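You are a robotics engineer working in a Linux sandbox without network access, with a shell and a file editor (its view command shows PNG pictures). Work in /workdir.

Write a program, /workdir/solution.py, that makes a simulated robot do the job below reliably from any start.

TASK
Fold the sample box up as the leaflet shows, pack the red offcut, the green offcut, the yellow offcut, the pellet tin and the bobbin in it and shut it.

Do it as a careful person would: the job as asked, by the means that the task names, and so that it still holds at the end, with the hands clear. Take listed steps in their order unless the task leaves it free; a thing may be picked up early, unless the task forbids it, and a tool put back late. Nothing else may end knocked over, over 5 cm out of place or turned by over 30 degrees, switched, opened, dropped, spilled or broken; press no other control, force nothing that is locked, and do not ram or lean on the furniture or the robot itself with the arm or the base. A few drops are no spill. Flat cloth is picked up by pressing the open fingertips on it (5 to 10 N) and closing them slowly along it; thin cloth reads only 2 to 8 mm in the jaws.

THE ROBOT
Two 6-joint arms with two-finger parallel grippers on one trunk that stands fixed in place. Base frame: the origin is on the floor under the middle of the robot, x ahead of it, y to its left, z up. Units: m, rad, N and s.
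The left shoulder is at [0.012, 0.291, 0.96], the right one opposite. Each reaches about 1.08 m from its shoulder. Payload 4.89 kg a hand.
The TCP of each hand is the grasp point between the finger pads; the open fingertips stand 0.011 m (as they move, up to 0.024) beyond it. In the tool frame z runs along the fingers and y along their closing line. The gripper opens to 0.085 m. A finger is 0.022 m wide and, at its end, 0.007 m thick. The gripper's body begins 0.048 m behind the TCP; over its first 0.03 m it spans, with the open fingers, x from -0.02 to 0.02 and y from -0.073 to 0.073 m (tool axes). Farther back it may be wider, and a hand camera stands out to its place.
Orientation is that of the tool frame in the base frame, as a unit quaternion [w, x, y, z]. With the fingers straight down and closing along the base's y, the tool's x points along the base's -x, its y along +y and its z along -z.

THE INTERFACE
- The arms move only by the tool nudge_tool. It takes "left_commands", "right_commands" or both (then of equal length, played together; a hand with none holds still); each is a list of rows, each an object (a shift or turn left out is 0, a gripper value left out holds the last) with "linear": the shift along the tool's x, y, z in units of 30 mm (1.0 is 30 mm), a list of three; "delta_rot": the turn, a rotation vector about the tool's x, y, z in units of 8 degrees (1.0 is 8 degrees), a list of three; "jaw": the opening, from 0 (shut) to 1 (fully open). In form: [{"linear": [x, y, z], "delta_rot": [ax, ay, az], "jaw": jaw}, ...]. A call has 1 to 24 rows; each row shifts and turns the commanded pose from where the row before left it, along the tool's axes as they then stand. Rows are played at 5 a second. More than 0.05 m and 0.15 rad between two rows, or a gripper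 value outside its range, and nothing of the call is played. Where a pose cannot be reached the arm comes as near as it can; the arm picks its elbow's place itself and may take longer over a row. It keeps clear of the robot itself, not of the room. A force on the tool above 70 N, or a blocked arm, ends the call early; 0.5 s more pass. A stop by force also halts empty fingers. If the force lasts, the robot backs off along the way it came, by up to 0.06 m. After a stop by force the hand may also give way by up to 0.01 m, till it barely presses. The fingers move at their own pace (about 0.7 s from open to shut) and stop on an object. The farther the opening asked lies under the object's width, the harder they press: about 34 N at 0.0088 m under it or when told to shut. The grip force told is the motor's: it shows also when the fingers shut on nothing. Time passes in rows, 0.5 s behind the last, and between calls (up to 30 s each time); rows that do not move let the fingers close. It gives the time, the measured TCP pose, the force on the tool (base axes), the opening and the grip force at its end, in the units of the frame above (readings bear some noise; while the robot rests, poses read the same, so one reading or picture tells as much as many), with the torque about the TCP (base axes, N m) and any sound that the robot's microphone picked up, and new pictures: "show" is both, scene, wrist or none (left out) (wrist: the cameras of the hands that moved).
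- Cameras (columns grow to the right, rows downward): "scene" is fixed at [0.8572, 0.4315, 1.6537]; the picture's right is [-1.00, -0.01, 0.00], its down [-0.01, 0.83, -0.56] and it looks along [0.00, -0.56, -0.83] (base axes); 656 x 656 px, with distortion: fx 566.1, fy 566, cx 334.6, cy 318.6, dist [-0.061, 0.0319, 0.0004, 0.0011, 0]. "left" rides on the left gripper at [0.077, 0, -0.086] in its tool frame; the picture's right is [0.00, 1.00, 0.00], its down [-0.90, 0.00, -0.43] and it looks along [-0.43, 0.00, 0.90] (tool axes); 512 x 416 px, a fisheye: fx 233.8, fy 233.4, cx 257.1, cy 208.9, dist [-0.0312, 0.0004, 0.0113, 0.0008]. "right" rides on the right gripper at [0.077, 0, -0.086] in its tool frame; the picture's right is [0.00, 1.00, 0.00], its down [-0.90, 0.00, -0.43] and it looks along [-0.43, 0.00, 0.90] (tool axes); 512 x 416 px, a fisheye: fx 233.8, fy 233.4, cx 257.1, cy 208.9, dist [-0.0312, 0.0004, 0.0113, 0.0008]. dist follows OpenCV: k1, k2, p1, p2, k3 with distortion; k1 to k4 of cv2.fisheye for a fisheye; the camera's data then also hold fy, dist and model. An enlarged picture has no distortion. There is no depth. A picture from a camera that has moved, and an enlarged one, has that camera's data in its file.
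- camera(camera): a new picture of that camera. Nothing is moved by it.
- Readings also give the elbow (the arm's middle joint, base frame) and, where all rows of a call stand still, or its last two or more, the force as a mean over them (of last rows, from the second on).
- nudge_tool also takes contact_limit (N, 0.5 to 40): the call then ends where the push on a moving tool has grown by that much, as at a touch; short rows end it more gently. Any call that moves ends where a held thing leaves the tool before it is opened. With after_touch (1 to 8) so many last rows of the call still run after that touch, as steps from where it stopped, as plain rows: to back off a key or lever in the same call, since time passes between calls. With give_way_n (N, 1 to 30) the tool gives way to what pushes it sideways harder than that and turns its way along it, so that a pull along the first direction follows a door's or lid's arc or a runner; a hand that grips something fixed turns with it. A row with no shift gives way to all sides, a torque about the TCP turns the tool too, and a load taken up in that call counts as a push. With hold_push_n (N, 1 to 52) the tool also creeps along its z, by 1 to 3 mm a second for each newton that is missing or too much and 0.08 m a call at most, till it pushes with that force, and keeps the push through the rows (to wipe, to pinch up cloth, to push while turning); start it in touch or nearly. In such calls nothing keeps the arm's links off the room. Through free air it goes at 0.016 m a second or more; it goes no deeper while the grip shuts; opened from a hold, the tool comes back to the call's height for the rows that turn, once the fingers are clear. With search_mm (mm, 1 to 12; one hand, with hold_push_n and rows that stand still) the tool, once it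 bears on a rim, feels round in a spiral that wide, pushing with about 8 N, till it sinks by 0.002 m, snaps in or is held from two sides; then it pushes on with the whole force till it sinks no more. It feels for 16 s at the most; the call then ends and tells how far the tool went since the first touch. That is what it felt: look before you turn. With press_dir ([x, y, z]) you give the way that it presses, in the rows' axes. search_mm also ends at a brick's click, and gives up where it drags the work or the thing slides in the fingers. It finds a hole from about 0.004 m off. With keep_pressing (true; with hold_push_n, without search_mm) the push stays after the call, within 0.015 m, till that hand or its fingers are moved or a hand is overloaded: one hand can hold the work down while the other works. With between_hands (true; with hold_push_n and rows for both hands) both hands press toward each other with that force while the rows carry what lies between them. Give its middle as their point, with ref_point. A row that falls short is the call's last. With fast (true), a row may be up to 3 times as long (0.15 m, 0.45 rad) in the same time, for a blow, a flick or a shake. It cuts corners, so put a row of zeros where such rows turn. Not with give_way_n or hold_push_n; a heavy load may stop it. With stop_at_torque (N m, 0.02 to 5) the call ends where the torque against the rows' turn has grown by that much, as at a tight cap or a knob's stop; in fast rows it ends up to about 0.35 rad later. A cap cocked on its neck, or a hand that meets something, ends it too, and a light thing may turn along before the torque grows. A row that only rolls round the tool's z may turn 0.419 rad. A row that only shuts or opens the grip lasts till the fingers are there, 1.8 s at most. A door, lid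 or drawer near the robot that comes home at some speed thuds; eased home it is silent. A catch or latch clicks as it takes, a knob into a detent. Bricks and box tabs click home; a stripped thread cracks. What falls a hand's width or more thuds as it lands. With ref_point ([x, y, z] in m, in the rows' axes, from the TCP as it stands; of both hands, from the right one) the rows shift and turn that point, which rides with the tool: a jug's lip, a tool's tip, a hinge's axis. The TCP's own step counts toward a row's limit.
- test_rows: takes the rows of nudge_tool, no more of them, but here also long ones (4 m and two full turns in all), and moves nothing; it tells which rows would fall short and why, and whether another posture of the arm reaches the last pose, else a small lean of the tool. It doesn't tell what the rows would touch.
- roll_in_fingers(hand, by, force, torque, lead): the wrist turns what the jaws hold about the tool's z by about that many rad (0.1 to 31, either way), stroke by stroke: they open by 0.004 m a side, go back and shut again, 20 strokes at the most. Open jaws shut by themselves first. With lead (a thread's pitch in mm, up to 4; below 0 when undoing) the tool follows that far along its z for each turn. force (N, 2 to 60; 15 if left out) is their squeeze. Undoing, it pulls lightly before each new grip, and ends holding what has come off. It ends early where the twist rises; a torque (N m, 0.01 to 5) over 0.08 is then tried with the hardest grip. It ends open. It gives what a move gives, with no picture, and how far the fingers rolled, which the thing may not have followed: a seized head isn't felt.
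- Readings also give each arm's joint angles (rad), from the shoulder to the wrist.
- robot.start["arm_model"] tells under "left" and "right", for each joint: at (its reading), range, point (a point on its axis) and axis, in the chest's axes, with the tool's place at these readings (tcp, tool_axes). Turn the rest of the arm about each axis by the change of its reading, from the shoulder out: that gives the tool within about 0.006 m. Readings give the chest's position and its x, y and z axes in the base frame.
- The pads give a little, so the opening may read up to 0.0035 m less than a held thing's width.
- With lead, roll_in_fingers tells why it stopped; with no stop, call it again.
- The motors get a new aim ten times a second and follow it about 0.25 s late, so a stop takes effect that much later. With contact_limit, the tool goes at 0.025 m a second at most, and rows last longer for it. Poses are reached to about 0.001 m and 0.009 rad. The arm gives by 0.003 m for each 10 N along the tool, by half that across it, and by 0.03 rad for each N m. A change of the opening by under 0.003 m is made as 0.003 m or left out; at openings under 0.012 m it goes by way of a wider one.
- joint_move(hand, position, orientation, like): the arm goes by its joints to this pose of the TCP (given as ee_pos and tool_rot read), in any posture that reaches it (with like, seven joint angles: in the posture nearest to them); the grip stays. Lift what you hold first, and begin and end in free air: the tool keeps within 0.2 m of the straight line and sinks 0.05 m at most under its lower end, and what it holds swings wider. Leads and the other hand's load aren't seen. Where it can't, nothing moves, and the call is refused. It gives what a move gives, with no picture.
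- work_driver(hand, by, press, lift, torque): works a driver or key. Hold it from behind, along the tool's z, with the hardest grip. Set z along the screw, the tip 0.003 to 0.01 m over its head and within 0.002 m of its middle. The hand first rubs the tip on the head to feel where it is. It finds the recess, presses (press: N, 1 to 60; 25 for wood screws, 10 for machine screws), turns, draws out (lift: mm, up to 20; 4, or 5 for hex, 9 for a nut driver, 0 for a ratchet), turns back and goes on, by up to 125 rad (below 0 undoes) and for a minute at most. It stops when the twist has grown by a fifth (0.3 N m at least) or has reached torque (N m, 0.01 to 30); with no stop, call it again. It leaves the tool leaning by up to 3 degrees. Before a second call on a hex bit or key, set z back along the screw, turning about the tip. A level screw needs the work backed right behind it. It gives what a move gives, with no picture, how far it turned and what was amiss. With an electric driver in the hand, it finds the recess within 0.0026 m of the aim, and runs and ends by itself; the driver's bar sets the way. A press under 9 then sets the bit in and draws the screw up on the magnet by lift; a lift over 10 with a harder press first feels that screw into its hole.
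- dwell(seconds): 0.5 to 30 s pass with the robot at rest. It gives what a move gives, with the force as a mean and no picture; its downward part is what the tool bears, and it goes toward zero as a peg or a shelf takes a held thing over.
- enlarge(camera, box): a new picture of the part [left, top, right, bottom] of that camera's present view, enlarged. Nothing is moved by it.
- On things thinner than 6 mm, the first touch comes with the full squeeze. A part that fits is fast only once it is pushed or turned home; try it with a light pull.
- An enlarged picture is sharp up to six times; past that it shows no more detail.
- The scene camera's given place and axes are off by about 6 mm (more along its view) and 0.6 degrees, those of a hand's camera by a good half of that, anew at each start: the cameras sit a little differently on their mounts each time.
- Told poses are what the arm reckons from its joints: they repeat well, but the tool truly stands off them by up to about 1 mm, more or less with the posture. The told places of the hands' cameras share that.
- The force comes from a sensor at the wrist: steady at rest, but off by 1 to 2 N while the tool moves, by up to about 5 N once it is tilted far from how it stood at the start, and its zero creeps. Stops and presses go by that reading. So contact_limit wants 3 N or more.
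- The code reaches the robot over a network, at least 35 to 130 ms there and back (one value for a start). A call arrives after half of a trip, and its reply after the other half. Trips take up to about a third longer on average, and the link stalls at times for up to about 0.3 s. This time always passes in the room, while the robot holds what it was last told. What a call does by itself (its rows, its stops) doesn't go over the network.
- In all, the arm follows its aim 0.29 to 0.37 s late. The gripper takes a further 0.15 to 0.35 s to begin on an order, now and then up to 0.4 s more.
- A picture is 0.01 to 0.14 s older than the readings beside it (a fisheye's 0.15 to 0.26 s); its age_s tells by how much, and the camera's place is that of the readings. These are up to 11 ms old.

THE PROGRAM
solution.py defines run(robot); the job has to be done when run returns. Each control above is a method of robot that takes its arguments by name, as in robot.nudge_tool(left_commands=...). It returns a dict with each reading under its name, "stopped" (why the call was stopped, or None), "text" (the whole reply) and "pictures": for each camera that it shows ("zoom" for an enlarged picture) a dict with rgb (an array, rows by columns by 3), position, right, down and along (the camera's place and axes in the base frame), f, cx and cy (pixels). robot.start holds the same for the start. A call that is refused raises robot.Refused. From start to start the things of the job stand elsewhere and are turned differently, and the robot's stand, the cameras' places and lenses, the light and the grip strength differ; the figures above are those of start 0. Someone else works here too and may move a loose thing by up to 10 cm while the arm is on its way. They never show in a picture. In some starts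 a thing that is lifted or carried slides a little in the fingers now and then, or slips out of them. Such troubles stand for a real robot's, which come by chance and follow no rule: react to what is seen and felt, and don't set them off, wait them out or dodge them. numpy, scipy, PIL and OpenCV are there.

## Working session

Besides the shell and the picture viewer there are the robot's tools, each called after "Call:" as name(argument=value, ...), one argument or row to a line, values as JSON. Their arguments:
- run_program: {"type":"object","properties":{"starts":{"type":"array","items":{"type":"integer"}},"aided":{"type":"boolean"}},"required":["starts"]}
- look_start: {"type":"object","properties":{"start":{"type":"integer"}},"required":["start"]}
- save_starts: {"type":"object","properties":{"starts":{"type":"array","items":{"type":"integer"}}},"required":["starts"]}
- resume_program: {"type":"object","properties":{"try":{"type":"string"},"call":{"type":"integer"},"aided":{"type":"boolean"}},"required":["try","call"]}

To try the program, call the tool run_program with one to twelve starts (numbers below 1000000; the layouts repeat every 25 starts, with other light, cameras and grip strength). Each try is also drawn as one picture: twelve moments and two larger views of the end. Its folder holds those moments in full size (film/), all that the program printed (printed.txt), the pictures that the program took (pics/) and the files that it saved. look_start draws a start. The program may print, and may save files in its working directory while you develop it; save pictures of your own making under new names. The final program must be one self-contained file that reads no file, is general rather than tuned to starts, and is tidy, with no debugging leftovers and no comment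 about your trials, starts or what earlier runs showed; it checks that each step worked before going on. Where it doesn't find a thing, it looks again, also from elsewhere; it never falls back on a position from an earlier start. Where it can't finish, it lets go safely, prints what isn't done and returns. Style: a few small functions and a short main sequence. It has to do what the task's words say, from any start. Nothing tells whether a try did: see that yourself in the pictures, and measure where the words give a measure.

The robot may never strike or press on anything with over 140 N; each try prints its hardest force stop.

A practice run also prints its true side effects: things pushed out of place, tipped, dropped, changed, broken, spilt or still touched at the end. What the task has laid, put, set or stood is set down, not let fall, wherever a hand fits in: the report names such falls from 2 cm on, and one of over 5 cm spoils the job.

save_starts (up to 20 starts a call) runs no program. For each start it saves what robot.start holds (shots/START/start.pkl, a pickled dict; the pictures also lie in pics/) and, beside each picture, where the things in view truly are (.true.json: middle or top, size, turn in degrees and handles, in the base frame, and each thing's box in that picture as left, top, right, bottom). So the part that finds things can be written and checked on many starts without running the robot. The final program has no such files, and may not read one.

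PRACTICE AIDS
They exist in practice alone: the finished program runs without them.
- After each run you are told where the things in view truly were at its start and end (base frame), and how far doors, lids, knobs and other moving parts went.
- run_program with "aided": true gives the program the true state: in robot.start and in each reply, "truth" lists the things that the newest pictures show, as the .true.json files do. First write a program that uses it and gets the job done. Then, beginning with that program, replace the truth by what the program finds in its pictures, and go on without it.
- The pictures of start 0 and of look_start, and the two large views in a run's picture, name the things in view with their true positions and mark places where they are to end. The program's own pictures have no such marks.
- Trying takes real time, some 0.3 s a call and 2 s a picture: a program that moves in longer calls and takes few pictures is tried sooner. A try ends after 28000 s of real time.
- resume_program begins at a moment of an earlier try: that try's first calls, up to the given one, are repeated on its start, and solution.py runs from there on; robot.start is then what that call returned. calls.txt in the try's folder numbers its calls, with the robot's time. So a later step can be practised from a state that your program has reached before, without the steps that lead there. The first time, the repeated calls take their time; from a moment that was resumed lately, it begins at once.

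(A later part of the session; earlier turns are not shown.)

```bash
cd /workdir && cat src/a*.py src/b*.py
```

```text
"""Fold the sample box, pack the five things in it and shut it.

Lengths are in mm and angles in degrees. The box frame lies in the middle of the box's floor, on the
table: X points away from the robot, Y toward the lid, Z up.
"""
import re
from contextlib import suppress
from itertools import product

import cv2
import numpy as np
from scipy.optimize import least_squares
from scipy.spatial.transform import Rotation

X, Y, Z = np.eye(3)
OPEN = 85.0          # widest opening of the jaws
CARD = 3.0           # thickness of the card
REACH = 888.0        # radius round an arm's first axis within which it works with upright fingers
NEAR, FAR = -1, 1    # signs of X
FRONT, BACK = -1, 1  # signs of Y


class Trouble(Exception):
    """A move did not go as planned; the step may be tried again."""


class Unfinished(Exception):
    """A step cannot be done."""


# ---------------------------------------------------------------- geometry

def vec(*values):
    return np.array(values, float)


def unit(v):
    return v / np.linalg.norm(v)


def cos_sin(angle):
    return vec(np.cos(np.radians(angle)), np.sin(np.radians(angle)))


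def turn(axis, angle):
    return cv2.Rodrigues(unit(axis) * np.radians(angle))[0]


def turn_between(a, b):
    """Rotation vector (rad, in the axes of a) that takes orientation a to b."""
    return Rotation.from_matrix(a.T @ b).as_rotvec()


def upright(camera_side):
    """Tool orientation with the fingers straight down and the camera on the given side."""
    return np.column_stack([camera_side, np.cross(-Z, camera_side), -Z])


def tip_length(width):
    """How far the fingertips stand beyond the TCP at this opening."""
    return np.sqrt(57.1 ** 2 - (width / 2 - 5.9) ** 2) - 32.8


def along_outline(corners, spacing):
    """Evenly spaced points on a counter-clockwise polygon, and the outward normal at each."""
    points, normals = [], []
    for a, b in zip(corners, np.roll(corners, -1, axis=0)):
        count = int(np.ceil(np.linalg.norm(b - a) / spacing))
        points += [a + (b - a) * i / count for i in range(count)]
        normals += [np.cross(unit(b - a), Z)] * count
    return np.array(points), np.array(normals)


# ---------------------------------------------------------------- the box

class Panel:
    """One panel of the flat blank: it hangs on its parent by a crease and lies along 'out' from it.

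    The floor's angle is how far the box is rocked up on its back edge."""

    def __init__(self, parent, crease, out, corners):
        self.parent, self.out = parent, out
        self.hinge, self.axis = out * crease + Z * CARD / 2, np.cross(out, Z)
        corners = np.array([(x, y, CARD / 2) for x, y in corners])
        if np.cross(corners, np.roll(corners, -1, axis=0)).sum(0)[2] < 0:
            corners = corners[::-1]
        self.rim, self.normals = along_outline(corners, 7)
        self.middles = (self.rim + np.roll(self.rim, -1, axis=0)) / 2


def mirrored(half):
    return half + [(-x, y) for x, y in reversed(half)]


def side(sx):
    return f"{'near' if sx == NEAR else 'far'} side"


def ear(sx, sy):
    return f"{'near' if sx == NEAR else 'far'} {'front' if sy == FRONT else 'back'} ear"


def wing(sx):
    return f"{'near' if sx == NEAR else 'far'} wing"


def blank_panels():
    panels = {
        'floor': Panel(None, -81.5, -Y, mirrored([(91.5, -81.5), (91.5, 81.5)])),
        'front wall': Panel('floor', 81.5, -Y, mirrored([(93, -81.5), (93, -130.4)])),
        'wall top': Panel('front wall', 130.4, -Y, mirrored([(93, -130.4), (93, -137.5)])),
        'inner wall': Panel('wall top', 137.5, -Y, mirrored(
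            [(89, -137.5), (86, -185), (67, -185), (67, -188), (34, -188), (34, -185)])),
        'back wall': Panel('floor', 81.5, Y, mirrored([(92.5, 81.5), (92.5, 130.5)])),
        'lid': Panel('back wall', 130.5, Y, mirrored([(88.5, 130.5), (88.5, 283.5)])),
        'flap': Panel('lid', 283.5, Y, mirrored([(84, 283.5), (82.5, 286), (71.5, 324)]))}
    wing_corners = [(86.8, 136.5), (89, 136.5), (102, 143), (113, 155), (121.5, 169), (128.3, 183), (128.3, 261.5),
                    (89.5, 279), (86.8, 279)]
    for sx in (NEAR, FAR):
        def placed(corners, sy=1):
            return [(sx * x, sy * y) for x, y in corners]
        panels[side(sx)] = Panel('floor', 91.3, sx * X, placed([(91.3, -79.5), (140.8, -79.5), (140.8, 79.5), (91.3, 79.5)]))
        for sy, corner, end in ((FRONT, 118.5, 139), (BACK, 115, 134.5)):
            corners = [(94.5, 78), (139, 78), (139, corner), (128.5, end), (94.5, end)]
            panels[ear(sx, sy)] = Panel(side(sx), 78, sy * Y, placed(corners, sy))
        panels[wing(sx)] = Panel('lid', 86.8, sx * X, placed(wing_corners))
    return panels


PANELS = blank_panels()


class Box:
    """Where the box lies (x, y, yaw, on a table of some height) and how far each crease is folded."""

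    def __init__(self, pose, table, angles=None):
        self.pose, self.table = vec(*pose), table
        self.angles = dict(angles or dict.fromkeys(PANELS, 0.0))
        self.axes, self.origin = turn(Z, self.pose[2]), vec(*self.pose[:2], table)

    def changed(self, pose=None, angles=()):
        return Box(self.pose if pose is None else pose, self.table, {**self.angles, **dict(angles)})

    def to_base(self, points):
        return np.asarray(points, float) @ self.axes.T + self.origin

    def to_local(self, points):
        return (points - self.origin) @ self.axes

    def frames(self):
        """For each panel, the rotation and shift that take it from the flat blank to the base frame."""
        frames = {None: (self.axes, self.origin)}
        for name, panel in PANELS.items():
            axes, shift = frames[panel.parent]
            fold = turn(panel.axis, self.angles[name])
            frames[name] = axes @ fold, shift + axes @ (panel.hinge - fold @ panel.hinge)
        return frames

    def rim(self):
        """Points along the edges of all panels, in the base frame."""
        frames = self.frames()
        return np.vstack([panel.rim @ frames[name][0].T + frames[name][1] for name, panel in PANELS.items()])

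    def aim(self, tip, axes, width=0.0, across=0.0):
        """Waypoint that puts the point 'across' from the middle of the fingertips at 'tip' (box frame)."""
        axes = self.axes @ axes
        return self.to_base(tip) - axes @ vec(0, across, tip_length(width)), axes, width


# ---------------------------------------------------------------- seeing

# Colours as (log red/green, log blue/green), counted from the colour of the table.
HUES = {'table': (0, 0), 'card': (0.32, -0.39), 'grey': (0.2, -0.14), 'red': (1.0, -0.17),
        'green': (-0.38, -0.47), 'yellow': (0.32, -1.05), 'blue': (-0.2, 0.45)}


# The part of a hand camera's picture that neither its own fingers nor what they hold can cover.
OFF_HAND = np.ones((416, 512), np.float32)
for sign in (-1, 1):
    cv2.fillPoly(OFF_HAND, [np.array([(257 + sign * u, v) for u, v in (
        (0, 195), (45, 205), (70, 228), (100, 228), (135, 275), (215, 280), (260, 420), (0, 420))])], 0)


class View:
    """A hand camera's picture, with the camera's pose and a mask for each colour."""

    def __init__(self, picture, mount, tint, table):
        self.picture, self.mount = picture, mount
        self.told_axes = np.column_stack([picture[key] for key in ('right', 'down', 'along')])
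        rgb = picture['rgb'].astype(np.float32) + 4
        smooth = cv2.GaussianBlur(rgb, (0, 0), 0.6)
        hue = np.log(smooth[..., ::2] / smooth[..., 1:2])
        self.tint = self.table_tint(hue, table) if tint is None else tint
        nearest = np.argmin([((hue - self.tint - h) ** 2).sum(-1) for h in HUES.values()], axis=0)
        lit = smooth.max(-1) > 42
        self.mask = {name: ((nearest == i) & lit).astype(np.float32) for i, name in enumerate(HUES)}
        self.mask['white'] = self.mask['grey'] * (smooth[..., 1] > 0.75 * np.percentile(smooth[..., 1][lit], 75))
        self.mask['pink'] = self.pink(hue - self.tint, lit)
        self.ground = self.mask['table'] + self.mask['grey'] * OFF_HAND
        self.warmth = (rgb[..., 0] / np.exp(self.tint[0]) - rgb[..., 2] / np.exp(self.tint[1])).astype(np.float32)

    def table_tint(self, hue, table):
        """The table's colour in this camera: the commonest one that has the card's colour beside it."""
        ground = np.dstack([*np.meshgrid(np.arange(650, 1000, 4), np.arange(-500, 400, 4)), np.full((225, 88), table)])
        pixels = self.project(ground)
        bright = self.sample(self.picture['rgb'][..., 1], pixels) > 70
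        counts, edges, _ = np.histogram2d(*self.sample(hue, pixels)[bright].T, bins=200, range=[(-1, 1)] * 2)
        counts = cv2.GaussianBlur(counts, (0, 0), 2)
        card = np.roll(counts, [-round(100 * h) for h in HUES['card']], axis=(0, 1))
        return edges[list(np.unravel_index(np.argmax(counts * (card + 0.01)), counts.shape))] + 0.005

    def pink(self, hue, lit):
        """Whatever is reddish, except the copper wire next to the bobbin's blue."""
        reddish = (hue @ (1, 0.8) > 0.23) & (hue[..., 0] > 0.3) & lit
        bobbin = cv2.dilate(cv2.erode(self.mask['blue'], np.ones((2, 2))), np.ones((10, 10))) > 0
        patches = cv2.connectedComponents((reddish | bobbin).astype(np.uint8))[1]
        return (reddish & ~np.isin(patches, patches[bobbin])).astype(np.float32)

    def camera(self):
        """Position and axes of the camera, corrected by the error of its mount (mm, degrees)."""
        return (1000 * np.asarray(self.picture['position']) + self.told_axes @ self.mount[:3],
                self.told_axes @ cv2.Rodrigues(np.radians(self.mount[3:]))[0])

    def project(self, points):
        position, axes = self.camera()
        q, lens = (points - position) @ axes, self.picture
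        radius = np.hypot(q[..., 0], q[..., 1]) + 1e-9
        angle = np.minimum(np.arctan2(radius, q[..., 2]), 1.5)
        scale = angle * np.polyval([*lens['dist'][::-1], 1], angle ** 2) / radius
        return np.stack([lens['cx'] + lens['f'] * scale * q[..., 0], lens['cy'] + lens['fy'] * scale * q[..., 1]], -1)

    @staticmethod
    def sample(image, pixels):
        return cv2.remap(image, pixels.astype(np.float32), None, cv2.INTER_LINEAR)

    def from_above(self, colour, grid, height):
        """The mask of a colour, as it falls on a level plane."""
        return self.sample(self.mask[colour], self.project(grid.points(height)))

    def silhouette(self, box):
        mask = np.zeros(self.warmth.shape, np.uint8)
        frames = box.frames()
        for name, panel in PANELS.items():
            axes, shift = frames[name]
            for depth in (-CARD / 2, 0, CARD / 2):
                outline = self.project((panel.rim + depth * Z) @ axes.T + shift)
                cv2.fillPoly(mask, [np.round(outline * 16).astype(np.int32)], 1, shift=4)
        return mask

    def agreement(self, box):
        """Card pixels that the box's silhouette covers, less the background pixels that it covers."""
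        return float((self.silhouette(box) * (self.mask['card'] - self.mask['table'] - self.mask['grey'] / 2)).sum())

    def misfit(self, box):
        """Table seen well inside the box's silhouette and card seen well outside it, per card seen inside."""
        covered = self.silhouette(box)
        inside, near, around = (change(covered, np.ones((size, size))) for change, size in (
            (cv2.erode, 5), (cv2.dilate, 5), (cv2.dilate, 41)))
        card = self.mask['card']
        return ((self.mask['table'] * inside * OFF_HAND).sum() + (card * (around - near)).sum()) / ((card * covered).sum() + 1)

    def edge_matches(self, box, reach):
        """For each panel: points of its silhouette edges, the nearby card-to-table edge pixels, and their normals."""
        covered, frames, position = self.silhouette(box), box.frames(), self.camera()[0]
        steps = np.arange(-reach - 4, reach + 4.1, 0.5)
        matches = []
        for name, panel in PANELS.items():
            axes, shift = frames[name]
            sight = (position - shift) @ axes - panel.middles
            edge_on = np.sign((sight * panel.normals).sum(1))
            flat = panel.middles - np.outer(edge_on * np.sign(sight[:, 2]), Z * CARD / 2)
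            pixels, ahead, inward = (self.project(p @ axes.T + shift) for p in (
                flat, flat + np.cross(Z, panel.normals), panel.middles - panel.normals * CARD / 2))
            normals = (ahead - pixels)[:, ::-1] * (1, -1)
            normals *= (np.sign(((pixels - inward) * normals).sum(1)) / np.linalg.norm(normals, axis=1))[:, None]
            lines = pixels[:, None] + steps[:, None] * normals[:, None]
            free = ~self.sample(covered, lines)[:, (steps > 2) & (steps < 5.5)].any(1)
            card, ground, warmth = (self.sample(m, lines) for m in (self.mask['card'], self.ground, self.warmth))
            edge = (card[:, :-16] + card[:, 3:-13] > 1.5) & (ground[:, 13:-3] + ground[:, 16:] > 1.5)
            drop = np.where(edge, warmth[:, 6:-10] - warmth[:, 10:-6], 0)
            found = free & (drop.max(1) > 4)
            if found.any():
                weight = np.maximum(drop - 0.5 * drop.max(1, keepdims=True), 0)[found]
                offset = weight @ steps[8:-8] / weight.sum(1)
                matches.append((name, flat[found], pixels[found] + offset[:, None] * normals[found], normals[found]))
        return matches


class Grid:
    """A level raster round a centre; its rows run along x, its columns along y."""

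    def __init__(self, centre, half, cell):
        self.cell = cell
        self.x, self.y = (c + np.arange(-h, h + cell / 2, cell) for c, h in zip(centre, half))

    def points(self, height):
        x, y = np.meshgrid(self.x, self.y, indexing='ij')
        return np.dstack([x, y, np.full_like(x, height)])

    def index(self, points):
        return (points[..., :2] - (self.x[0], self.y[0])) / self.cell

    def lookup(self, image, points):
        row, column = np.moveaxis(np.round(self.index(points)).astype(int), -1, 0)
        return image[np.clip(row, 0, len(self.x) - 1), np.clip(column, 0, len(self.y) - 1)]

    def peak(self, score):
        row, column = np.unravel_index(np.argmax(score), score.shape)
        return score[row, column], vec(self.x[row], self.y[column])


SEEN = 0.5   # the score from which a thing counts as seen
BENCH = Grid((860, 0), (380, 760), 4)


def search_box(view, box, yaws):
    """Coarse pose of the box: its outline from this viewpoint is tried all over the bench."""
    card, table = (view.from_above(colour, BENCH, box.table) for colour in ('card', 'table'))
    position, window, best = view.camera()[0], Grid((0, 0), (400, 400), BENCH.cell), (-np.inf, None)
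    for yaw in yaws:
        turned = box.changed((*box.pose[:2], yaw))
        template, frames = np.zeros((len(window.x), len(window.y)), np.float32), turned.frames()
        for name, panel in PANELS.items():
            ray = panel.rim @ frames[name][0].T + frames[name][1] - position
            shadow = position + ray * (box.table - position[2]) / np.minimum(ray[:, 2:], -20)
            cv2.fillPoly(template, [np.round(window.index(shadow - box.origin)[:, ::-1]).astype(np.int32)], 1)
        score, place = BENCH.peak(cv2.filter2D(card - table, -1, template, borderType=cv2.BORDER_CONSTANT))
        best = max(best, (score, (*place, yaw)), key=lambda b: b[0])
    return box.changed(best[1])


def scan_angles(view, box, names):
    """The box with these creases folded as far as best agrees with the picture."""
    def merit(angles):
        return view.agreement(box.changed(angles=zip(names, angles))) - 0.3 * abs(believed - angles).sum()

    believed = vec(*[box.angles[name] for name in names])
    best = max([believed, *product(range(0, 111, 6 * len(names)), repeat=len(names))], key=merit)
    for step in (6, 3, 6, 3, 6, 3, 3, 1.5):
        best = max(best + step * vec(*product((0, -1, 1), repeat=len(names))), key=merit)
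    return box.changed(angles=zip(names, best))


def fit_box(views, box, slack, mounts=()):
    """Fit the pose, the creases named in slack (with their spread) and the given camera mounts to the card's edges.

    Returns the box, the number of edge points that lie on its outline, and their share of those found."""
    names, believed = list(slack), box
    start = np.r_[box.pose, [box.angles[n] for n in names], np.zeros(6 * len(mounts))]
    spread = np.r_[30, 30, 10, [slack[n] for n in names], [4, 4, 4, 0.4, 0.4, 0.4] * len(mounts)]

    def unpack(values):
        for mount, value in zip(mounts, values[3 + len(names):].reshape(-1, 6)):
            mount[:] = value
        return believed.changed(values[:3], zip(names, values[3:]))

    def misses(values, matches):
        frames = unpack(values).frames()
        return np.concatenate([
            ((view.project(np.vstack([p @ frames[n][0].T + frames[n][1] for n, p, _, _ in found]))
              - np.vstack([m[2] for m in found])) * np.vstack([m[3] for m in found])).sum(1)
            for view, found in zip(views, matches) if found] + [np.zeros(0)])

    values = start
    for reach in (14, 8, 4, 3):
        matches = [view.edge_matches(unpack(values), reach) for view in views]
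        soft = reach / 6
        values = least_squares(lambda v: np.r_[soft * np.arctan(misses(v, matches) / soft), (v - start) / spread],
                               values, x_scale=spread, max_nfev=12).x
    close = abs(misses(values, matches)) < 1.2
    return unpack(values), close.sum(), close.sum() / max(len(close), 1)


class Thing:
    """Something to be packed, and its place in the box. An offcut lies on its side; the others stand."""

    def __init__(self, name, colour, width, height, slot):
        self.name, self.colour, self.width, self.height, self.slot = name, colour, width, height, vec(*slot, CARD)
        self.lying = 'offcut' in name
        self.foot, self.yaw, self.packed = None, 0.0, False

    def spine(self):
        """Points on the ground that the thing reaches half its width beyond."""
        return self.foot + np.outer(np.linspace(-42, 42, 5) * self.lying, turn(Z, self.yaw) @ X)

    def looks(self, offsets, yaw):
        """Its marks as seen from above: lists of (colour, region, weight), each of which sums to about 1 on it."""
        along, across = np.moveaxis(offsets[..., :2] @ turn(Z, yaw)[:2, :2], -1, 0)
        if self.lying:
            body = (abs(across) < 11) & (abs(along) < 49)
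            label = body & (abs(along) < 17)
            return [[(self.colour, body & (along > 21), 1)], [(self.colour, body & (along < -21), 1)],
                    [('white', label, 1), (self.colour, label, -1)]]
        radius = np.hypot(along, across)
        ring = abs(radius - self.width / 2 - 6) < 4
        if self.colour == 'pink':
            return [[('pink', radius < 15, 1.5), ('red', radius < 5, -1.5), ('pink', ring, -4)]]
        return [[(self.colour, radius < 22, 1), (self.colour, ring, -1)]]


def things_to_pack():
    return [Thing('red offcut', 'red', 24, 24, (-25, 42)), Thing('green offcut', 'green', 24, 24, (-25, 3)),
            Thing('yellow offcut', 'yellow', 24, 24, (-25, -36)), Thing('pellet tin', 'pink', 44, 30, (52, -31)),
            Thing('bobbin', 'blue', 46, 30, (52, 32))]


def find_thing(view, thing, grid, ground):
    """How well the thing shows in the picture (about 0.5 to 1 if it does), its foot and its yaw."""
    level = ground + (thing.height / 2 if thing.lying else thing.height)
    maps = {colour: view.from_above(colour, grid, level) for colour in {thing.colour, 'white', 'red'}}
    window, best = Grid((0, 0), (60, 60), grid.cell).points(0), (0, None, 0)

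    def share(colour, region):
        return cv2.filter2D(maps[colour], -1, region / region.sum(dtype=np.float32), borderType=cv2.BORDER_CONSTANT)

    for yaw in range(-90, 90, 6) if thing.lying else (0,):
        marks = [sum(weight * share(colour, region) for colour, region, weight in mark) for mark in thing.looks(window, yaw)]
        score, place = grid.peak(0.7 * np.min(marks, axis=0) + 0.3 * np.mean(marks, axis=0))
        best = max(best, (score, place, yaw), key=lambda b: b[0])
    score, place, yaw = best
    if score < 0.1:
        return 0, None, 0
    fine = Grid(place, (66, 66), 1)
    colour, points = view.from_above(thing.colour, fine, level), fine.points(level)
    for _ in range(2):
        spots = [colour * cv2.dilate(mark[0][1].astype(np.uint8), np.ones((11, 11))) + 1e-9
                 for mark in thing.looks(points[..., :2] - place, yaw)[:2]]
        middles = [np.average(points, axis=(0, 1), weights=np.dstack([spot] * 3))[:2] for spot in spots]
        place = np.mean(middles, axis=0)
        yaw = np.degrees(np.arctan2(*(middles[0] - middles[-1])[::-1]))
    if thing.lying:
        # The upper side of a cylinder, which is the one seen, seems shifted along it away from the camera.
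        axis, sight = cos_sin(yaw), vec(*place, level) - view.camera()[0]
        place = place - axis * 9.4 * (sight[:2] @ axis) / np.hypot(sight[2], sight[:2] @ cos_sin(yaw + 90))
    return score, vec(*place, ground), yaw
```

```bash
cd /workdir && cat src/c*.py src/d*.py
```

```text
# ---------------------------------------------------------------- moving

class Arm:
    """Kinematics of one arm, to tell beforehand whether a pose can be reached."""

    def __init__(self, start, name):
        model, joints = start['arm_model'][name], [0, 1, 3, 4, 5, 6]
        chest, chest_axes = np.array(start['chest position']), np.array(start['chest axes'])
        self.limits = np.array(model['range'])[joints] - np.array(model['at'])[joints, None] + (0.12, -0.12)
        self.points = 1000 * (np.array(model['point'])[joints] @ chest_axes + chest)
        self.axes = np.array(model['axis'])[joints] @ chest_axes
        self.tcp = read_pose(start, name)

    def reaches(self, position, axes):
        angles = np.zeros(6)
        for _ in range(40):
            fold, shift, points, spins = np.eye(3), np.zeros(3), [], []
            for angle, point, axis in zip(angles, self.points, self.axes):
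                points.append(fold @ point + shift)
                spins.append(fold @ axis)
                joint = cv2.Rodrigues(axis * angle)[0]
                fold, shift = fold @ joint, shift + fold @ (point - joint @ point)
            tcp = fold @ self.tcp[0] + shift
            miss = np.r_[position - tcp, 300 * cv2.Rodrigues(axes @ (fold @ self.tcp[1]).T)[0].ravel()]
            if np.linalg.norm(miss) < 0.5:
                return True
            jacobian = np.vstack([np.cross(spins, tcp - np.array(points)).T, 300 * np.array(spins).T])
            change = jacobian.T @ np.linalg.solve(jacobian @ jacobian.T + 200 * np.eye(6), miss)
            angles = np.clip(angles + change * min(1, 0.4 / abs(change).max()), *self.limits.T)
        return False

    def drawn_in(self, position, axes):
        """The position, brought toward the shoulder as far as is needed to reach it."""
        nearer = position + np.outer(range(0, 300, 15), self.inward(position))
        return next((point for point in nearer if self.reaches(point, axes)), position)

    def inward(self, point):
        return unit((self.points[0] - point) * (1, 1, 0))

    def radius(self, points):
        return np.linalg.norm((points - self.points[0])[..., :2], axis=-1)


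def read_pose(reply, name):
    w, x, y, z = reply[f'{name}_tool_rot']
    return 1000 * np.array(reply[f'{name}_ee_pos']), Rotation.from_quat([x, y, z, w]).as_matrix()


def wrist_yaw(axes):
    """How far the hand is turned from having its camera toward the robot."""
    return np.degrees(np.arctan2(-axes[1, 0], -axes[0, 0]))


class Hand:
    """One hand. A waypoint is (TCP position, tool axes, opening); 'end' is the end of the box that it works at."""

    def __init__(self, robot, name, end):
        self.robot, self.name, self.end, self.partner = robot, name, end, None
        self.reply, self.arm = robot.start, Arm(robot.start, name)
        self.aim = (*self.pose(), OPEN)
        self.mount, self.tint, self.last_view = np.zeros(6), None, None
        self.pinning, self.load, self.clicks = None, None, 0

    def pose(self):
        return read_pose(self.reply, self.name)

    def opening(self):
        return 1000 * self.reply[f'{self.name}_grip_width']

    def force(self):
        return np.array(self.reply[f'{self.name}_ft_force'])

    def tip(self):
        position, axes = self.pose()
        return position + axes[:, 2] * tip_length(self.opening())

    def stands_at(self, goal, within):
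        position, axes = self.pose()
        return max(np.linalg.norm(goal[0] - position), 100 * np.linalg.norm(turn_between(axes, goal[1]))) < within

    def sync(self):
        """Reckon the next move from where the hand truly is."""
        self.aim = (*self.pose(), self.aim[2])

    def rows(self, way, step):
        """The way cut into rows, each with the waypoint that it leads to and that waypoint's place in the way."""
        position, axes, _ = self.aim
        for index, (goal, goal_axes, width) in enumerate(way):
            swing = turn_between(axes, goal_axes)
            count = max(1, int(np.ceil(max(np.linalg.norm(goal - position) / step, np.linalg.norm(swing) / 0.14) - 1e-6)))
            shift = (goal - position) / count
            for _ in range(count):
                row = {'linear': (shift @ axes / 30).tolist(), 'delta_rot': (np.degrees(swing) / count / 8).tolist(),
                       'jaw': float(np.clip(width / OPEN, 0, 1))}
                position, axes = position + shift, axes @ cv2.Rodrigues(swing / count)[0]
                yield row, (position, axes, width), index

    def move(self, *way, step=40, **options):
        """Follow the waypoints at 'step' mm a row. Returns whether a contact_limit ended the move."""
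        plan, self.last_view, self.pinning = list(self.rows(way, step)), None, None
        for first in range(0, len(plan), 24):
            part = plan[first:first + 24]
            self.reply = self.partner.reply = self.robot.nudge_tool(**{f'{self.name}_commands': [p[0] for p in part]}, **options)
            self.clicks += sum(line.count('click') for line in self.reply['text'].splitlines() if 'heard' in line)
            self.aim, stopped = part[-1][1], self.reply['stopped']
            if stopped:
                row = re.search(r'row (\d+)', stopped)
                _, self.aim, index = part[min(int(row[1]), len(part)) - 1 if row else -1]
                self.sync()
                self.partner.sync()
                if 'contact_limit' in options and 'changed by' in stopped:
                    return True
                if 'left the tool' in stopped and self.load is None:
                    return self.move(*way[index:], step=step, **options)
                raise Trouble(f'{self.name} hand {stopped}')
            if 'short by' in self.reply['text'] and not self.stands_at(self.aim, 4):
                self.sync()
                raise Trouble(f'the {self.name} hand cannot reach its goal')
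        return False

    def move_with_partner(self, pairs):
        """Move both hands at once, by one row for each pair of waypoints (this hand's, its partner's)."""
        hands = self, self.partner
        for first in range(0, len(pairs), 24):
            plans = [list(hand.rows(way, 48)) for hand, way in zip(hands, zip(*pairs[first:first + 24]))]
            reply = self.robot.nudge_tool(**{f'{h.name}_commands': [p[0] for p in plan] for h, plan in zip(hands, plans)})
            for hand, plan in zip(hands, plans):
                hand.reply, hand.aim, hand.last_view, hand.pinning = reply, plan[-1][1], None, None
            if reply['stopped']:
                raise Trouble(f"the hands {reply['stopped']}")

    def descend(self, goal, limit=8):
        """Go gently to a waypoint where nothing should be in the way."""
        if self.move(goal, step=5, contact_limit=limit):
            raise Trouble(f'the {self.name} hand met something on its way down')

    def grip(self, width):
        self.move(*[(*self.aim[:2], width)] * 2)

    def press(self, force):
        """Press straight down, and go on pressing until this hand is moved again."""
        self.move(*[self.aim] * 3, hold_push_n=force, keep_pressing=True, press_dir=(-Z @ self.aim[1]).tolist())
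        self.sync()

    def rise(self, by):
        self.move((self.arm.drawn_in(self.aim[0] + by * Z, self.aim[1]), *self.aim[1:]), step=25)
        self.sync()

    def travel(self, goal, height):
        """Go through free air, across at this height or above, and come to rest at the goal."""
        position, axes, width = self.aim
        if self.stands_at(goal, 2):
            return self.grip(goal[2]) if goal[2] != width else None
        start, end = (self.arm.drawn_in(vec(*p[:2], max(p[2], height)), a) for p, a, _ in (self.aim, goal))
        way = [(start, axes, width)] if start[2] > position[2] else []
        yaws = wrist_yaw(axes), wrist_yaw(goal[1])
        if abs(yaws[0] - yaws[1]) > 120:
            way.append(((start + end) / 2, turn(Z, np.mean(yaws)) @ upright(-X), goal[2]))
        if end[2] > goal[0][2]:
            way.append((end, *goal[1:]))
        for part in (way, []):
            self.move(*part, goal, goal, step=40 if self.load is None else 25)
            self.sync()
            if self.stands_at(goal, 2.5):
                return
        if not self.stands_at(goal, 6):
            raise Trouble(f'the {self.name} hand does not get to its goal')

    def view(self, table):
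        if self.last_view is None:
            self.last_view = View(self.robot.camera(camera=self.name)['pictures'][self.name], self.mount, self.tint, table)
        return self.last_view


# ---------------------------------------------------------------- the workplace

PLAN = Grid((0, 70), (500, 560), 4)


def distance_outside_blank():
    """For each place round the flat blank (box frame), its distance from the room that folding needs."""
    inside = np.zeros((len(PLAN.x), len(PLAN.y)), np.uint8)
    wrist_room = along_outline(vec((-80, 280, 0), (-40, 280, 0), (-40, 405, 0), (-80, 405, 0)), 50)[0]
    for outline in [panel.rim for panel in PANELS.values()] + [wrist_room]:
        cv2.fillPoly(inside, [np.round(PLAN.index(outline)[:, ::-1]).astype(np.int32)], 1)
    return cv2.distanceTransform(1 - inside, cv2.DIST_L2, 5) * PLAN.cell


OUTSIDE = distance_outside_blank()


def gap_to(box, points):
    return PLAN.lookup(OUTSIDE, box.to_local(points))


class Job:
    """The two hands, and what is known of the box, the things and the table."""

    def __init__(self, robot):
        self.left, self.right = Hand(robot, 'left', BACK), Hand(robot, 'right', FRONT)
        self.hands = self.right.partner, self.left.partner = self.left, self.right
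        self.box, self.things = Box((780, 0, 0), 740), things_to_pack()
        self.firm = set()       # creases that can no longer move
        self.edge = None        # x of the table's near edge
        self.free = None        # for each cell of BENCH, the distance to anything that is not bare table
        self.leaflet = None     # and the distance to the leaflet

    def go(self, hand, goal):
        """Travel to a waypoint, high enough to clear the things and the parts of the box along the way."""
        rim, a, b = self.box.rim(), hand.aim[0][:2], goal[0][:2]
        along = np.clip((rim[:, :2] - a) @ (b - a) / max((b - a) @ (b - a), 1), 0, 1)
        close = np.linalg.norm(rim[:, :2] - a - np.outer(along, b - a), axis=1) < 105
        hand.travel(goal, max([self.box.table + 30, *rim[close, 2]]) + (42 if hand.load is None else 54))

    def hover(self, hand, point, camera_side):
        """Bring the open hand to a point in the air (box frame), or as near to it as the arm gets."""
        position, axes, _ = self.box.aim(point, upright(camera_side), OPEN)
        self.go(hand, (hand.arm.drawn_in(position, axes), axes, OPEN))

    def release(self, hand):
        if hand.pinning is not None:
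            hand.rise(90)

    def stand_aside(self, hand):
        self.release(hand)
        if self.box.to_local(hand.aim[0])[1] * hand.end < 290:
            self.hover(hand, (-60, 310 * hand.end, 200), hand.end * Y)

    def recognise(self, view, creases=(), yaws=range(-40, 41, 4)):
        """Update the box from a picture; 'creases' may have been folded since. Returns whether it was seen well."""
        loose = [name for name, angle in self.box.angles.items() if (angle or name in creases) and name not in self.firm]
        box = self.box
        for lost in (False, False, True, False):
            pose = search_box(view, self.box, self.box.pose[2] + np.array(yaws)).pose if lost else box.pose
            box = scan_angles(view, self.box.changed(pose), creases) if creases else self.box.changed(pose)
            box, count, share = fit_box([view], box, dict.fromkeys(loose, 5))
            if count >= 60 and share > 0.4 and view.misfit(box) < 0.012:
                self.box = box.changed(angles={name: 0.0 for name in creases if box.angles[name] < 5})
                return True
        return False

    def look_from(self, hand, creases, camera_side, viewpoints):
        """Measure the box with this hand's camera, from the next viewpoint if it does not show well."""
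        for viewpoint in viewpoints:
            self.hover(hand, viewpoint, camera_side)
            if self.recognise(hand.view(self.box.table), creases):
                return
        raise Trouble('the box is not seen well')

    def look(self, hand, *creases, y=None):
        y = 70 * hand.end if y is None else y
        self.look_from(hand, creases, hand.end * Y, [(-10, y, 160), (-60, y, 230), (-120, y, 320)])

    def survey_views(self):
        """Pictures of the whole bench, from one pair of viewpoints after another."""
        for x, y, lean in ((680, 270, 10), (740, 380, 20), (620, 170, 0)):
            for hand in sorted(self.hands, key=lambda h: h.aim[0][1] * h.end):
                self.release(hand)
                self.go(hand, (vec(x, y * hand.end, 1090), turn(Y, -lean) @ upright(-X), OPEN))
            yield [hand.view(self.box.table) for hand in self.hands]

    def survey(self, wanted):
        """Find the wanted things and the bare table."""
        missing, bare = list(wanted), 0
        for views in self.survey_views():
            bare = np.maximum(bare, np.max([view.from_above('table', BENCH, self.box.table) for view in views], axis=0))
            for thing in list(missing):
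                score, foot, yaw = max((find_thing(view, thing, BENCH, self.box.table) for view in views), key=lambda f: f[0])
                if score > SEEN:
                    thing.foot, thing.yaw = foot, yaw
                    missing.remove(thing)
            if not missing:
                bare = cv2.medianBlur((bare > 0.5).astype(np.uint8), 3)
                self.edge = BENCH.x[np.argmax(bare.mean(1) > 0.25)]
                self.free = cv2.distanceTransform(bare, cv2.DIST_L2, 5) * BENCH.cell
                covered = (1 - bare) * (BENCH.x[:, None] > self.edge + 100) * (gap_to(self.box, BENCH.points(0)) > 10)
                large = cv2.morphologyEx(covered.astype(np.uint8), cv2.MORPH_OPEN, np.ones((21, 21)))
                self.leaflet = cv2.distanceTransform(1 - large, cv2.DIST_L2, 5) * BENCH.cell
                return
        raise Unfinished(f'the {missing[0].name} is not found')

    def find_blank(self):
        for views in self.survey_views():
            if any(self.recognise(view, yaws=range(-180, 180, 5)) for view in views):
                for hand, view in zip(self.hands, views):
                    hand.tint = view.tint
                return
        raise Unfinished('the box is not found')

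    def feel_table(self):
        """Take the table's height from a touch on the floor of the blank."""
        hand = min(self.hands, key=lambda h: h.arm.radius(self.box.origin))
        self.hover(hand, (-40, 20 * hand.end, 120), -X)
        self.recognise(hand.view(self.box.table))
        self.go(hand, self.box.aim((-40, 20 * hand.end, 25), upright(-X)))
        if not hand.move(self.box.aim((-40, 20 * hand.end, -25), upright(-X)), step=4, contact_limit=6):
            raise Trouble('the table is not felt')
        self.box = Box(self.box.pose, hand.tip()[2] - CARD, self.box.angles)
        hand.rise(60)

    def calibrate(self):
        """Find how each camera sits on its hand, from pictures of the flat blank taken from three sides."""
        views = []
        for hand in sorted(self.hands, key=lambda h: h.aim[0][2]):
            self.stand_aside(hand.partner)
            for camera_side, height in ((-hand.end * Y, 120), (-X, 240), (hand.end * Y, 160)):
                self.hover(hand, (-30, 50, height), camera_side)
                views.append(hand.view(self.box.table))
        box, count, share = fit_box(views, self.box, {}, [hand.mount for hand in self.hands])
        if count < 300 or share < 0.8 or max(view.misfit(box) for view in views) > 0.02:
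            for hand in self.hands:
                hand.mount[:] = 0
            self.find_blank()
            raise Trouble('the pictures of the blank do not agree')
        self.box = box

    def stretch(self, box, hand):
        """How far past easy reach the folding goes if this hand raises the sides."""
        spots = [(hand, 123, 25 * hand.end), (self.right, 89, -42), (self.left, 89, 42), (self.left, 111, 240)]
        return max(h.arm.radius(box.to_base((x, y, 0))) for h, x, y in spots) - REACH

    def side_hand(self):
        return min(self.hands, key=lambda hand: self.stretch(self.box, hand))

    def in_the_way(self, goal):
        """The things that the blank would brush on its way to this pose, or that would hinder the folding there."""
        path = [(self.box.changed(self.box.pose + (goal.pose - self.box.pose) * t), gap)
                for t, gap in zip(np.linspace(0.125, 1, 8), (2, 3, 5, 6, 8, 10, 14, 26))]
        return [thing for thing in self.things
                if any(gap_to(box, thing.spine()).min() < thing.width / 2 + gap for box, gap in path)]

    def awkwardness(self, box):
        """Zero for a pose within easy reach, square to the robot and well on the table."""
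        overhang = self.edge - box.to_base([(-92, -82, 0), (-92, 283, 0)])[:, 0].min()
        return (8 * max(min(self.stretch(box, hand) for hand in self.hands), 0) + 3 * max(overhang + 10, 0)
                + 10 * max(abs(box.pose[2]) - 10, 0))

    def work_pose(self):
        poses = [self.box.changed(pose) for pose in product(range(690, 790, 10), range(-130, 131, 10), range(-10, 11, 5))]
        return min(poses + [self.box], key=lambda box: self.awkwardness(box) + 100 * len(self.in_the_way(box))
                   + 0.2 * np.linalg.norm((box.pose - self.box.pose) * (1, 1, 3))
                   + 0.5 * min(self.stretch(box, hand) for hand in self.hands))

    def on_blank(self, hand, goal, share, z):
        """Fingertips over this hand's end of the blank, a share of the way to the goal; far out, the hand leans back."""
        y, ends = 235 if hand.end == BACK else -25, (self.box, goal)
        x = np.clip(self.edge + 25 - min(box.to_base(y * Y)[0] for box in ends), -45, 60)
        slope = np.clip((max(hand.arm.radius(box.to_base((x, y, 0))) for box in ends) - REACH) / 230, 0, 0.5)
        box = self.box.changed(self.box.pose + (goal.pose - self.box.pose) * share)
        lean = turn(np.cross(Z, hand.arm.inward(self.box.to_base((x, y, 0))) @ self.box.axes), np.degrees(slope))
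        return box.aim((x, y, z + 12 * slope), lean @ upright(-X))

    def slide(self, goal):
        """Press one hand on the floor of the blank and the other on its lid, and draw it to the goal."""
        for _ in range(5):
            self.hover(self.left, (-45, 260, 200), -X)
            self.look(self.right, y=-40)
            distance = np.linalg.norm((goal.pose - self.box.pose) * (1, 1, 3))
            if distance < 13:
                return
            for hand in self.hands:
                self.go(hand, self.on_blank(hand, goal, 0, 14))
                if not hand.move(self.on_blank(hand, goal, 0, -5), step=3, contact_limit=4) or not hand.stands_at(
                        self.on_blank(hand, goal, 0, 2), 6):
                    raise Trouble('the blank is not felt where it should be')
            end = 1.15 + 4 / distance   # the blank lags behind the fingers
            way = [(share, -3) for share in (0, *np.linspace(0, end, int(distance / 9) + 2), end)] + [(end, 25), (end, 60)]
            self.left.move_with_partner([[self.on_blank(hand, goal, *p) for hand in self.hands] for p in way])
            self.box = goal
        raise Trouble('the blank does not slide')

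    def pin(self, hand, y, *creases, lean=35):
        """Hold the box down with this hand's shut fingers at (0, y), the hand leaning out of the other's way."""
        if hand.pinning == y and np.linalg.norm(self.box.to_local(hand.tip()) - (0, y, 3)) < 15:
            return
        self.stand_aside(hand.partner)
        self.release(hand)
        self.look(hand, *creases)
        axes = turn(X, -lean * hand.end) @ upright(-X)
        self.go(hand, self.box.aim((0, y, max(55, y - 45)), axes))
        hand.descend(self.box.aim((0, y, 14), axes), limit=14)
        hand.press(40)
        hand.pinning = y
        if abs(self.box.to_local(hand.tip())[2] - 7) > 6:
            raise Trouble('the box is not pinned')

    def recover(self):
        """Take both hands off the work: the working one first, then the one that holds the box down."""
        for hand in sorted(self.hands, key=lambda h: h.pinning is not None):
            hand.sync()
            if hand.load is not None:
                put_back(self, hand)
            if hand.opening() > hand.aim[2] + 2:
                hand.grip(min(OPEN, hand.opening() + 30))
                position, axes, width = hand.aim
                hand.move((hand.arm.drawn_in(position - 35 * axes[:, 2], axes), axes, width), step=15)
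            height = self.box.to_local(hand.tip())[2]
            if height < 120:
                hand.rise(130 - height)


def attempt(job, what, action, *arguments, tries=3):
    """Do one step; after trouble, clear the hands and begin it again from what is then seen."""
    for number in range(tries):
        try:
            if number:
                job.recover()
            return action(job, *arguments)
        except (Trouble, job.left.robot.Refused) as trouble:
            print(f'{what}: {trouble}')
    raise Unfinished(f'{what} did not succeed')


def get_ready(job):
    job.find_blank()
    job.feel_table()
    job.calibrate()


def make_room(job):
    """Bring the blank to where both hands can work on it, and put aside what lies in the way."""
    job.recover()
    job.survey(job.things)
    goal = job.box if job.box.angles['back wall'] else job.work_pose()
    for thing in job.in_the_way(goal):
        put_aside(job, thing, goal)
    job.slide(goal)
    for thing in job.things:
        if job.box.to_local(thing.foot)[1] > 60:
            pass_to_front(job, thing)
```

```bash
cd /workdir && cat src/e*.py
```

```text
# ---------------------------------------------------------------- folding

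class Crease:
    """Waypoints for folding a panel with one open finger: d is the distance out from the crease, z the height."""

    def __init__(self, box, name, along, camera_side, width=OPEN):
        self.box, self.out, self.width, self.level = box, PANELS[name].out, width, upright(camera_side)
        self.foot = PANELS[name].hinge * (1, 1, 0) + along * abs(PANELS[name].axis)
        self.outer = np.sign(self.level[:, 1] @ self.out)

    def at(self, d, z, lean=4, width=None, finger=1):
        """The tip of the outer finger (or, with finger=-1, the inner one) at (d, z); the hand leans outward."""
        width = self.width if width is None else width
        axes = turn(np.cross(Z, self.out), lean) @ self.level
        return self.box.aim(self.foot + d * self.out + z * Z, axes, width, finger * self.outer * width / 2)

    def arc(self, radius, angle, lean=4, centre=0):
        d, z = radius * cos_sin(angle)
        return self.at(centre + d, CARD / 2 + z, lean)


def pry(job, hand, crease, length, centre=0):
    """Press a fingertip against the edge of a flat panel and carry it up, so that it stays ajar."""
    job.go(hand, crease.at(centre + length + 8, 40))
    hand.descend(crease.at(centre + length + 8, 7))
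    for _ in range(3):
        unloaded = hand.force()
        hand.move(*[crease.at(centre + length + d, -2.5) for d in (8, 1, -7)],
                  *[crease.arc(length - 7, angle, centre=centre) for angle in range(0, 51, 5)], step=5)
        push = (hand.force() - unloaded) @ job.box.axes @ crease.out
        hand.move(crease.arc(length, 42, centre=centre), crease.arc(length + 6, 30, centre=centre),
                  crease.at(centre + length + 6, 3), step=10)
        if push > 3:
            return
    raise Trouble('the edge slips off the finger')


def fold(job, hand, name, least, action, y=None):
    """Fold one panel, unless it stands already, and see that it has stayed up by at least so much."""
    job.look(hand, name, y=y)
    if job.box.angles[name] < least:
        expected = action()
        job.box = job.box.changed(angles=expected)
        job.look(hand, name, y=y)
    if job.box.angles[name] < least:
        raise Trouble(f'the {name} stands at only {job.box.angles[name]:.0f} degrees')


def raise_side(job, hand, sx):
    """Card springs back, so the side is bent in as far as it goes."""
    def action():
        crease = Crease(job.box, side(sx), 25 * hand.end, hand.end * Y)
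        pry(job, hand, crease, 49.2)
        hand.move(*[crease.at(*p) for p in ((45, 4), (41, 9), (34, 14), (19, 22), (4, 29), (-10, 33))],
                  crease.arc(37, 115), step=12)
        hand.move(*[crease.arc(37, angle) for angle in range(118, 155, 3)], contact_limit=9)
        hand.move(*[(hand.aim[0] - 2 * Z - 2 * job.box.axes @ crease.out, *hand.aim[1:])] * 16)
        hand.move(crease.at(-5, 33), crease.at(22, 33), crease.at(22, 75), step=12)
        return {side(sx): 79}

    job.pin(hand.partner, -38 * hand.end)
    fold(job, hand, side(sx), 66, action)


def turn_ear(job, hand, sx):
    """Sweep an ear round with shut fingers, then pinch it toward its side wall so that it stays square."""
    def finger(x, y, width, z=24):
        return job.box.aim((sx * (x + width / 2), hand.end * y, z), upright(hand.end * Y), width)

    def action():
        job.go(hand, finger(128, 116, 0, 62))
        hand.descend(finger(128, 116, 0, 15))
        hand.move(*[finger(x, y, 0, 15) for x, y in ((103, 116), (83, 118), (67, 112), (57, 99))], step=10)
        hand.move(*[finger(x, 99, width) for x, width in ((57, 14), (56, 28), (54, 42), (52, 56), (52, 56), (52, 56))],
                  *[finger(*p) for p in ((52, 88, 56), (52, 70, 52), (56, 55, 42), (65, 45, 30))], step=8)
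        pinch = [(69, 42, 23.5)] if hand.end == FRONT else [(76, 42, 18), (86, 42, 7), (89, 42, 0)]
        hand.move(*[finger(*p) for p in pinch + pinch[-1:] * 10], step=8)
        caught = hand.end == FRONT or hand.opening() > 6
        hand.move(*[finger(*p) for p in [(55, 42, 45)] * 2 + [(44, 42, 50), (43, 20, 50), (43, 20, 50), (58, 20, 50)]], step=8)
        hand.rise(56)
        return {ear(sx, hand.end): (88 if hand.end == FRONT else 97) * caught}

    job.pin(hand.partner, -38 * hand.end)
    fold(job, hand, ear(sx, hand.end), 70, action)


def raise_front_wall(job):
    """Pry up the far end of the front strip, get a finger under it and bend the wall upright."""
    hand = job.right

    def action():
        crease = Crease(job.box, 'front wall', 0, -X)
        pry(job, hand, crease, 55, centre=48.5)
        hand.move(crease.arc(51, 1.5, centre=48.5),
                  *[crease.arc(48 - a / 8, a - 2, 4 + a / 6, centre=48.5) for a in range(8, 65, 8)],
                  crease.at(54, 30, 18), crease.at(58, 18, 32), crease.at(56, 6, 40), step=8)
        hand.move(crease.at(50, 6, 40), *[crease.arc(49, a, 40) for a in range(10, 51, 8)],
                  *[crease.arc(*p, 40) for p in ((47, 60), (43, 70), (38, 80))], *[crease.at(1, 30, 40)] * 14, step=6)
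        hand.move(crease.at(30, 30, 30), crease.at(70, 45, 10), crease.at(75, 110, 0), step=15)
        return {'front wall': 44, 'wall top': 20, 'inner wall': 3}

    job.pin(job.left, 50)
    fold(job, hand, 'front wall', 30, action, y=-110)


def square_sides(job):
    """Rock both sides upright: the left fingertips press the ends of the back ears down and follow them inward."""
    def tips(z, width=OPEN):
        return job.box.aim((0, 74, z), upright(Y), width)

    job.stand_aside(job.right)
    job.release(job.left)
    job.look(job.left, 'front wall', 'wall top', 'inner wall')
    job.go(job.left, tips(66))
    if min(job.box.angles[side(sx)] for sx in (NEAR, FAR)) < 77:
        job.left.move(tips(40), tips(40), tips(56), step=3)
    job.left.move(tips(50), tips(47, 80), tips(44, 75), tips(42, 71), tips(42, 71), step=3)
    job.left.press(9)
    job.left.pinning, clamped = 74, job.box.changed(angles={side(NEAR): 88, side(FAR): 88})
    job.box = clamped
    job.look(job.right, side(NEAR), side(FAR), y=-130)
    if min(job.box.angles[side(sx)] for sx in (NEAR, FAR)) < 84:
        raise Trouble('the sides do not stand upright')
    job.box = clamped


def pinch_front_wall(job):
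    """Squeeze the foot of the inner wall against the front wall, which brings its tabs over their slots."""
    hand = job.right
    for _ in range(3):
        hand.move(*[job.box.aim((0, y, z), upright(-X), width) for y, z, width in (
            (-69, 4, 28), (-71, 4.5, 22), (-74, 5, 14), (-78, 6, 0), (-78, 6, 0), (-78, 6, 0), (-78, 6, 0))])
        if 7 < hand.opening() < 12:
            hand.grip(22)
            return hand.move(job.box.aim((0, -78, 64), upright(-X), 22), step=12)
    hand.grip(OPEN)
    job.box = job.box.changed(angles={'front wall': 50, 'wall top': 50, 'inner wall': 50})
    raise Trouble('the inner wall has not rolled in')


def roll_front_wall(job):
    """Roll the inner wall over the ears with one finger while the other backs the front wall."""
    def inner(d, z, lean, width=None):
        return crease.at(d, z, lean, width or (3 - d) / cos_sin(lean)[0], finger=-1)

    square_sides(job)
    hand, crease = job.right, Crease(job.box, 'front wall', 0, -X)
    job.go(hand, inner(85, 110, 20, 60))
    hand.move(inner(80, 72, 35, 60))
    hand.move(*[inner(d, z, 35, 60) for d, z in ((57, 66), (38, 73), (20, 77), (0, 76))], inner(-18, 69, 35, 55),
              inner(-30, 61, 33, 48), step=6)
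    hand.move(inner(-36, 52, 30), inner(-37, 43, 26), step=4)
    job.release(job.left)
    hand.move(*[inner(*p) for p in ((-34, 35, 22), (-30, 28, 15), (-25, 23, 9), (-27, 15, 5), (-29, 8, 0), (-29, 4, 0))], step=4)
    pinch_front_wall(job)
    job.box = job.box.changed(angles={'front wall': 90, 'wall top': 70, 'inner wall': 109})


def latch_front_wall(job):
    """Press the top of the rolled wall until its tabs click into the slots."""
    hand = job.right
    job.stand_aside(job.left)
    for x in (0, -45, 45):
        job.go(hand, job.box.aim((x, -76, 64), upright(-X)))
        hand.move(job.box.aim((x, -76, 28), upright(-X)), step=3, contact_limit=28)
        hand.move(job.box.aim((x, -76, 80), upright(-X)))
        if hand.clicks:
            latched = {'front wall': 89.5, 'wall top': 94.5, 'inner wall': 84.7, side(NEAR): 90.8, side(FAR): 90.8,
                       ear(NEAR, FRONT): 90, ear(FAR, FRONT): 90}
            job.box = job.box.changed(angles=latched)
            job.firm.update(latched)
            return job.look(hand)
    job.look(hand)
    job.go(hand, job.box.aim((0, -72, 64), upright(-X), 40))
    hand.descend(job.box.aim((0, -72, 8), upright(-X), 40))
    pinch_front_wall(job)
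    raise Trouble('the tabs have not clicked')


def raise_back_wall(job):
    """Take the lid by its flap and stand it upright with the back wall; let go, it stays ajar."""
    hand = job.left

    def on_flap(angle, width=0, back=0):
        swing, slant = turn(X, angle), turn(X, max(25, 40 - angle / 3))
        axes = slant @ turn(X, -90) @ turn(Y, -12) @ upright(-X)
        tip = PANELS['back wall'].hinge + swing @ (vec(-45, 202, 0) + 26 * slant @ Y - back * axes[:, 2])
        return (*job.box.aim(tip, swing @ axes)[:2], width)

    def action():
        angle = job.box.angles['back wall']
        if job.box.angles['flap'] < 10:
            pry(job, hand, Crease(job.box, 'flap', 0, -X), 41.7)
            job.box = job.box.changed(angles={'flap': 21})
        job.go(hand, on_flap(angle, 40, 55))
        hand.descend(on_flap(angle, 40, 7))
        hand.move(*[on_flap(angle, 14, back) for back in (7, 7, 7, 3, 0)])
        hand.grip(0)
        if not 1.5 < hand.opening() < 6:
            raise Trouble('the flap is not in the fingers')
        hand.move(*[on_flap(a) for a in [*np.arange(angle, 97, 5), *[97] * 10]])
        hand.move(*[on_flap(a) for a in range(97, 38, -7)])
        hand.grip(40)
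        hand.move(on_flap(41, 40, 55), step=20)
        return {'back wall': 38}

    job.pin(job.right, 14, 'back wall', lean=28)
    fold(job, hand, 'back wall', 30, action, y=220)


def crease_lid(job, name):
    """Bend a wing flat, so that it stays square, or the flap less far, so that it will press on the front wall.

    The lid is held on the table for this, and the empty box rocks up on its back edge."""
    hand, is_flap = job.left, name == 'flap'
    way = [(41, 3), (36, 7), (30, 11), (17, 18), (4, 25)]
    way += [(-6, 27)] if is_flap else [(-10, 28), (-20, 23), (-26, 16), (-29, 8), (-30, 2)]

    def action():
        place = (0, -X) if is_flap else (243, Y)
        if not is_flap:
            pry(job, hand, Crease(job.box, name, *place), 41.7)
        crease = Crease(job.box, name, *place, width=45)
        job.go(hand, crease.at(52, 45))
        hand.descend(crease.at(50, 6))
        hand.move(crease.at(50, 3), *[crease.at(*p) for p in way + way[-1:] * 14], step=8)
        hand.move(*[crease.at(*p) for p in ([(22, 30), (22, 80)] if is_flap else [(-26, 16), (-12, 28), (10, 32), (10, 80)])],
                  step=12)
        return {name: 58 if is_flap else 98}

    job.pin(job.right, 175, 'floor')
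    job.box = job.box.changed(angles={'floor': job.box.angles['back wall']})
    fold(job, hand, name, 48 if is_flap else 88, action, y=290)


def settle_box(job):
    """Press the floor back onto the table; the lid swings up again."""
    job.pin(job.right, 40, 'floor', lean=0)
    job.box = job.box.changed(angles={'floor': 0})
    job.release(job.right)
    job.look(job.right, 'floor')
    if job.box.angles['floor']:
        raise Trouble('the box does not rest on its floor')


def fold_step(job, what, action, *arguments):
    """If a step keeps failing, something may have been moved: make room again before the last tries."""
    try:
        attempt(job, what, action, *arguments, tries=2)
    except Unfinished:
        attempt(job, 'making room', make_room)
        attempt(job, what, action, *arguments)


def fold_box(job):
    """Fold in the leaflet's order: sides, ears, front wall, back wall, wings and flap."""
    attempt(job, 'finding the box', get_ready)
    attempt(job, 'making room', make_room, tries=7)
    first = job.side_hand()
    for sx in (NEAR, FAR):
        fold_step(job, f'raising the {side(sx)}', raise_side, first, sx)
    for hand, sx in product((first, first.partner), (FAR, NEAR)):
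        fold_step(job, f'turning in the {ear(sx, hand.end)}', turn_ear, hand, sx)
    fold_step(job, 'raising the front wall', raise_front_wall)
    fold_step(job, 'rolling in the front wall', roll_front_wall)
    fold_step(job, 'latching the front wall', latch_front_wall)
    fold_step(job, 'raising the back wall', raise_back_wall)
    for name in (wing(NEAR), wing(FAR), 'flap'):
        fold_step(job, f'folding the {name}', crease_lid, name)
    fold_step(job, 'settling the box', settle_box)
    job.firm.update([wing(NEAR), wing(FAR), ear(NEAR, BACK), ear(FAR, BACK)])
```

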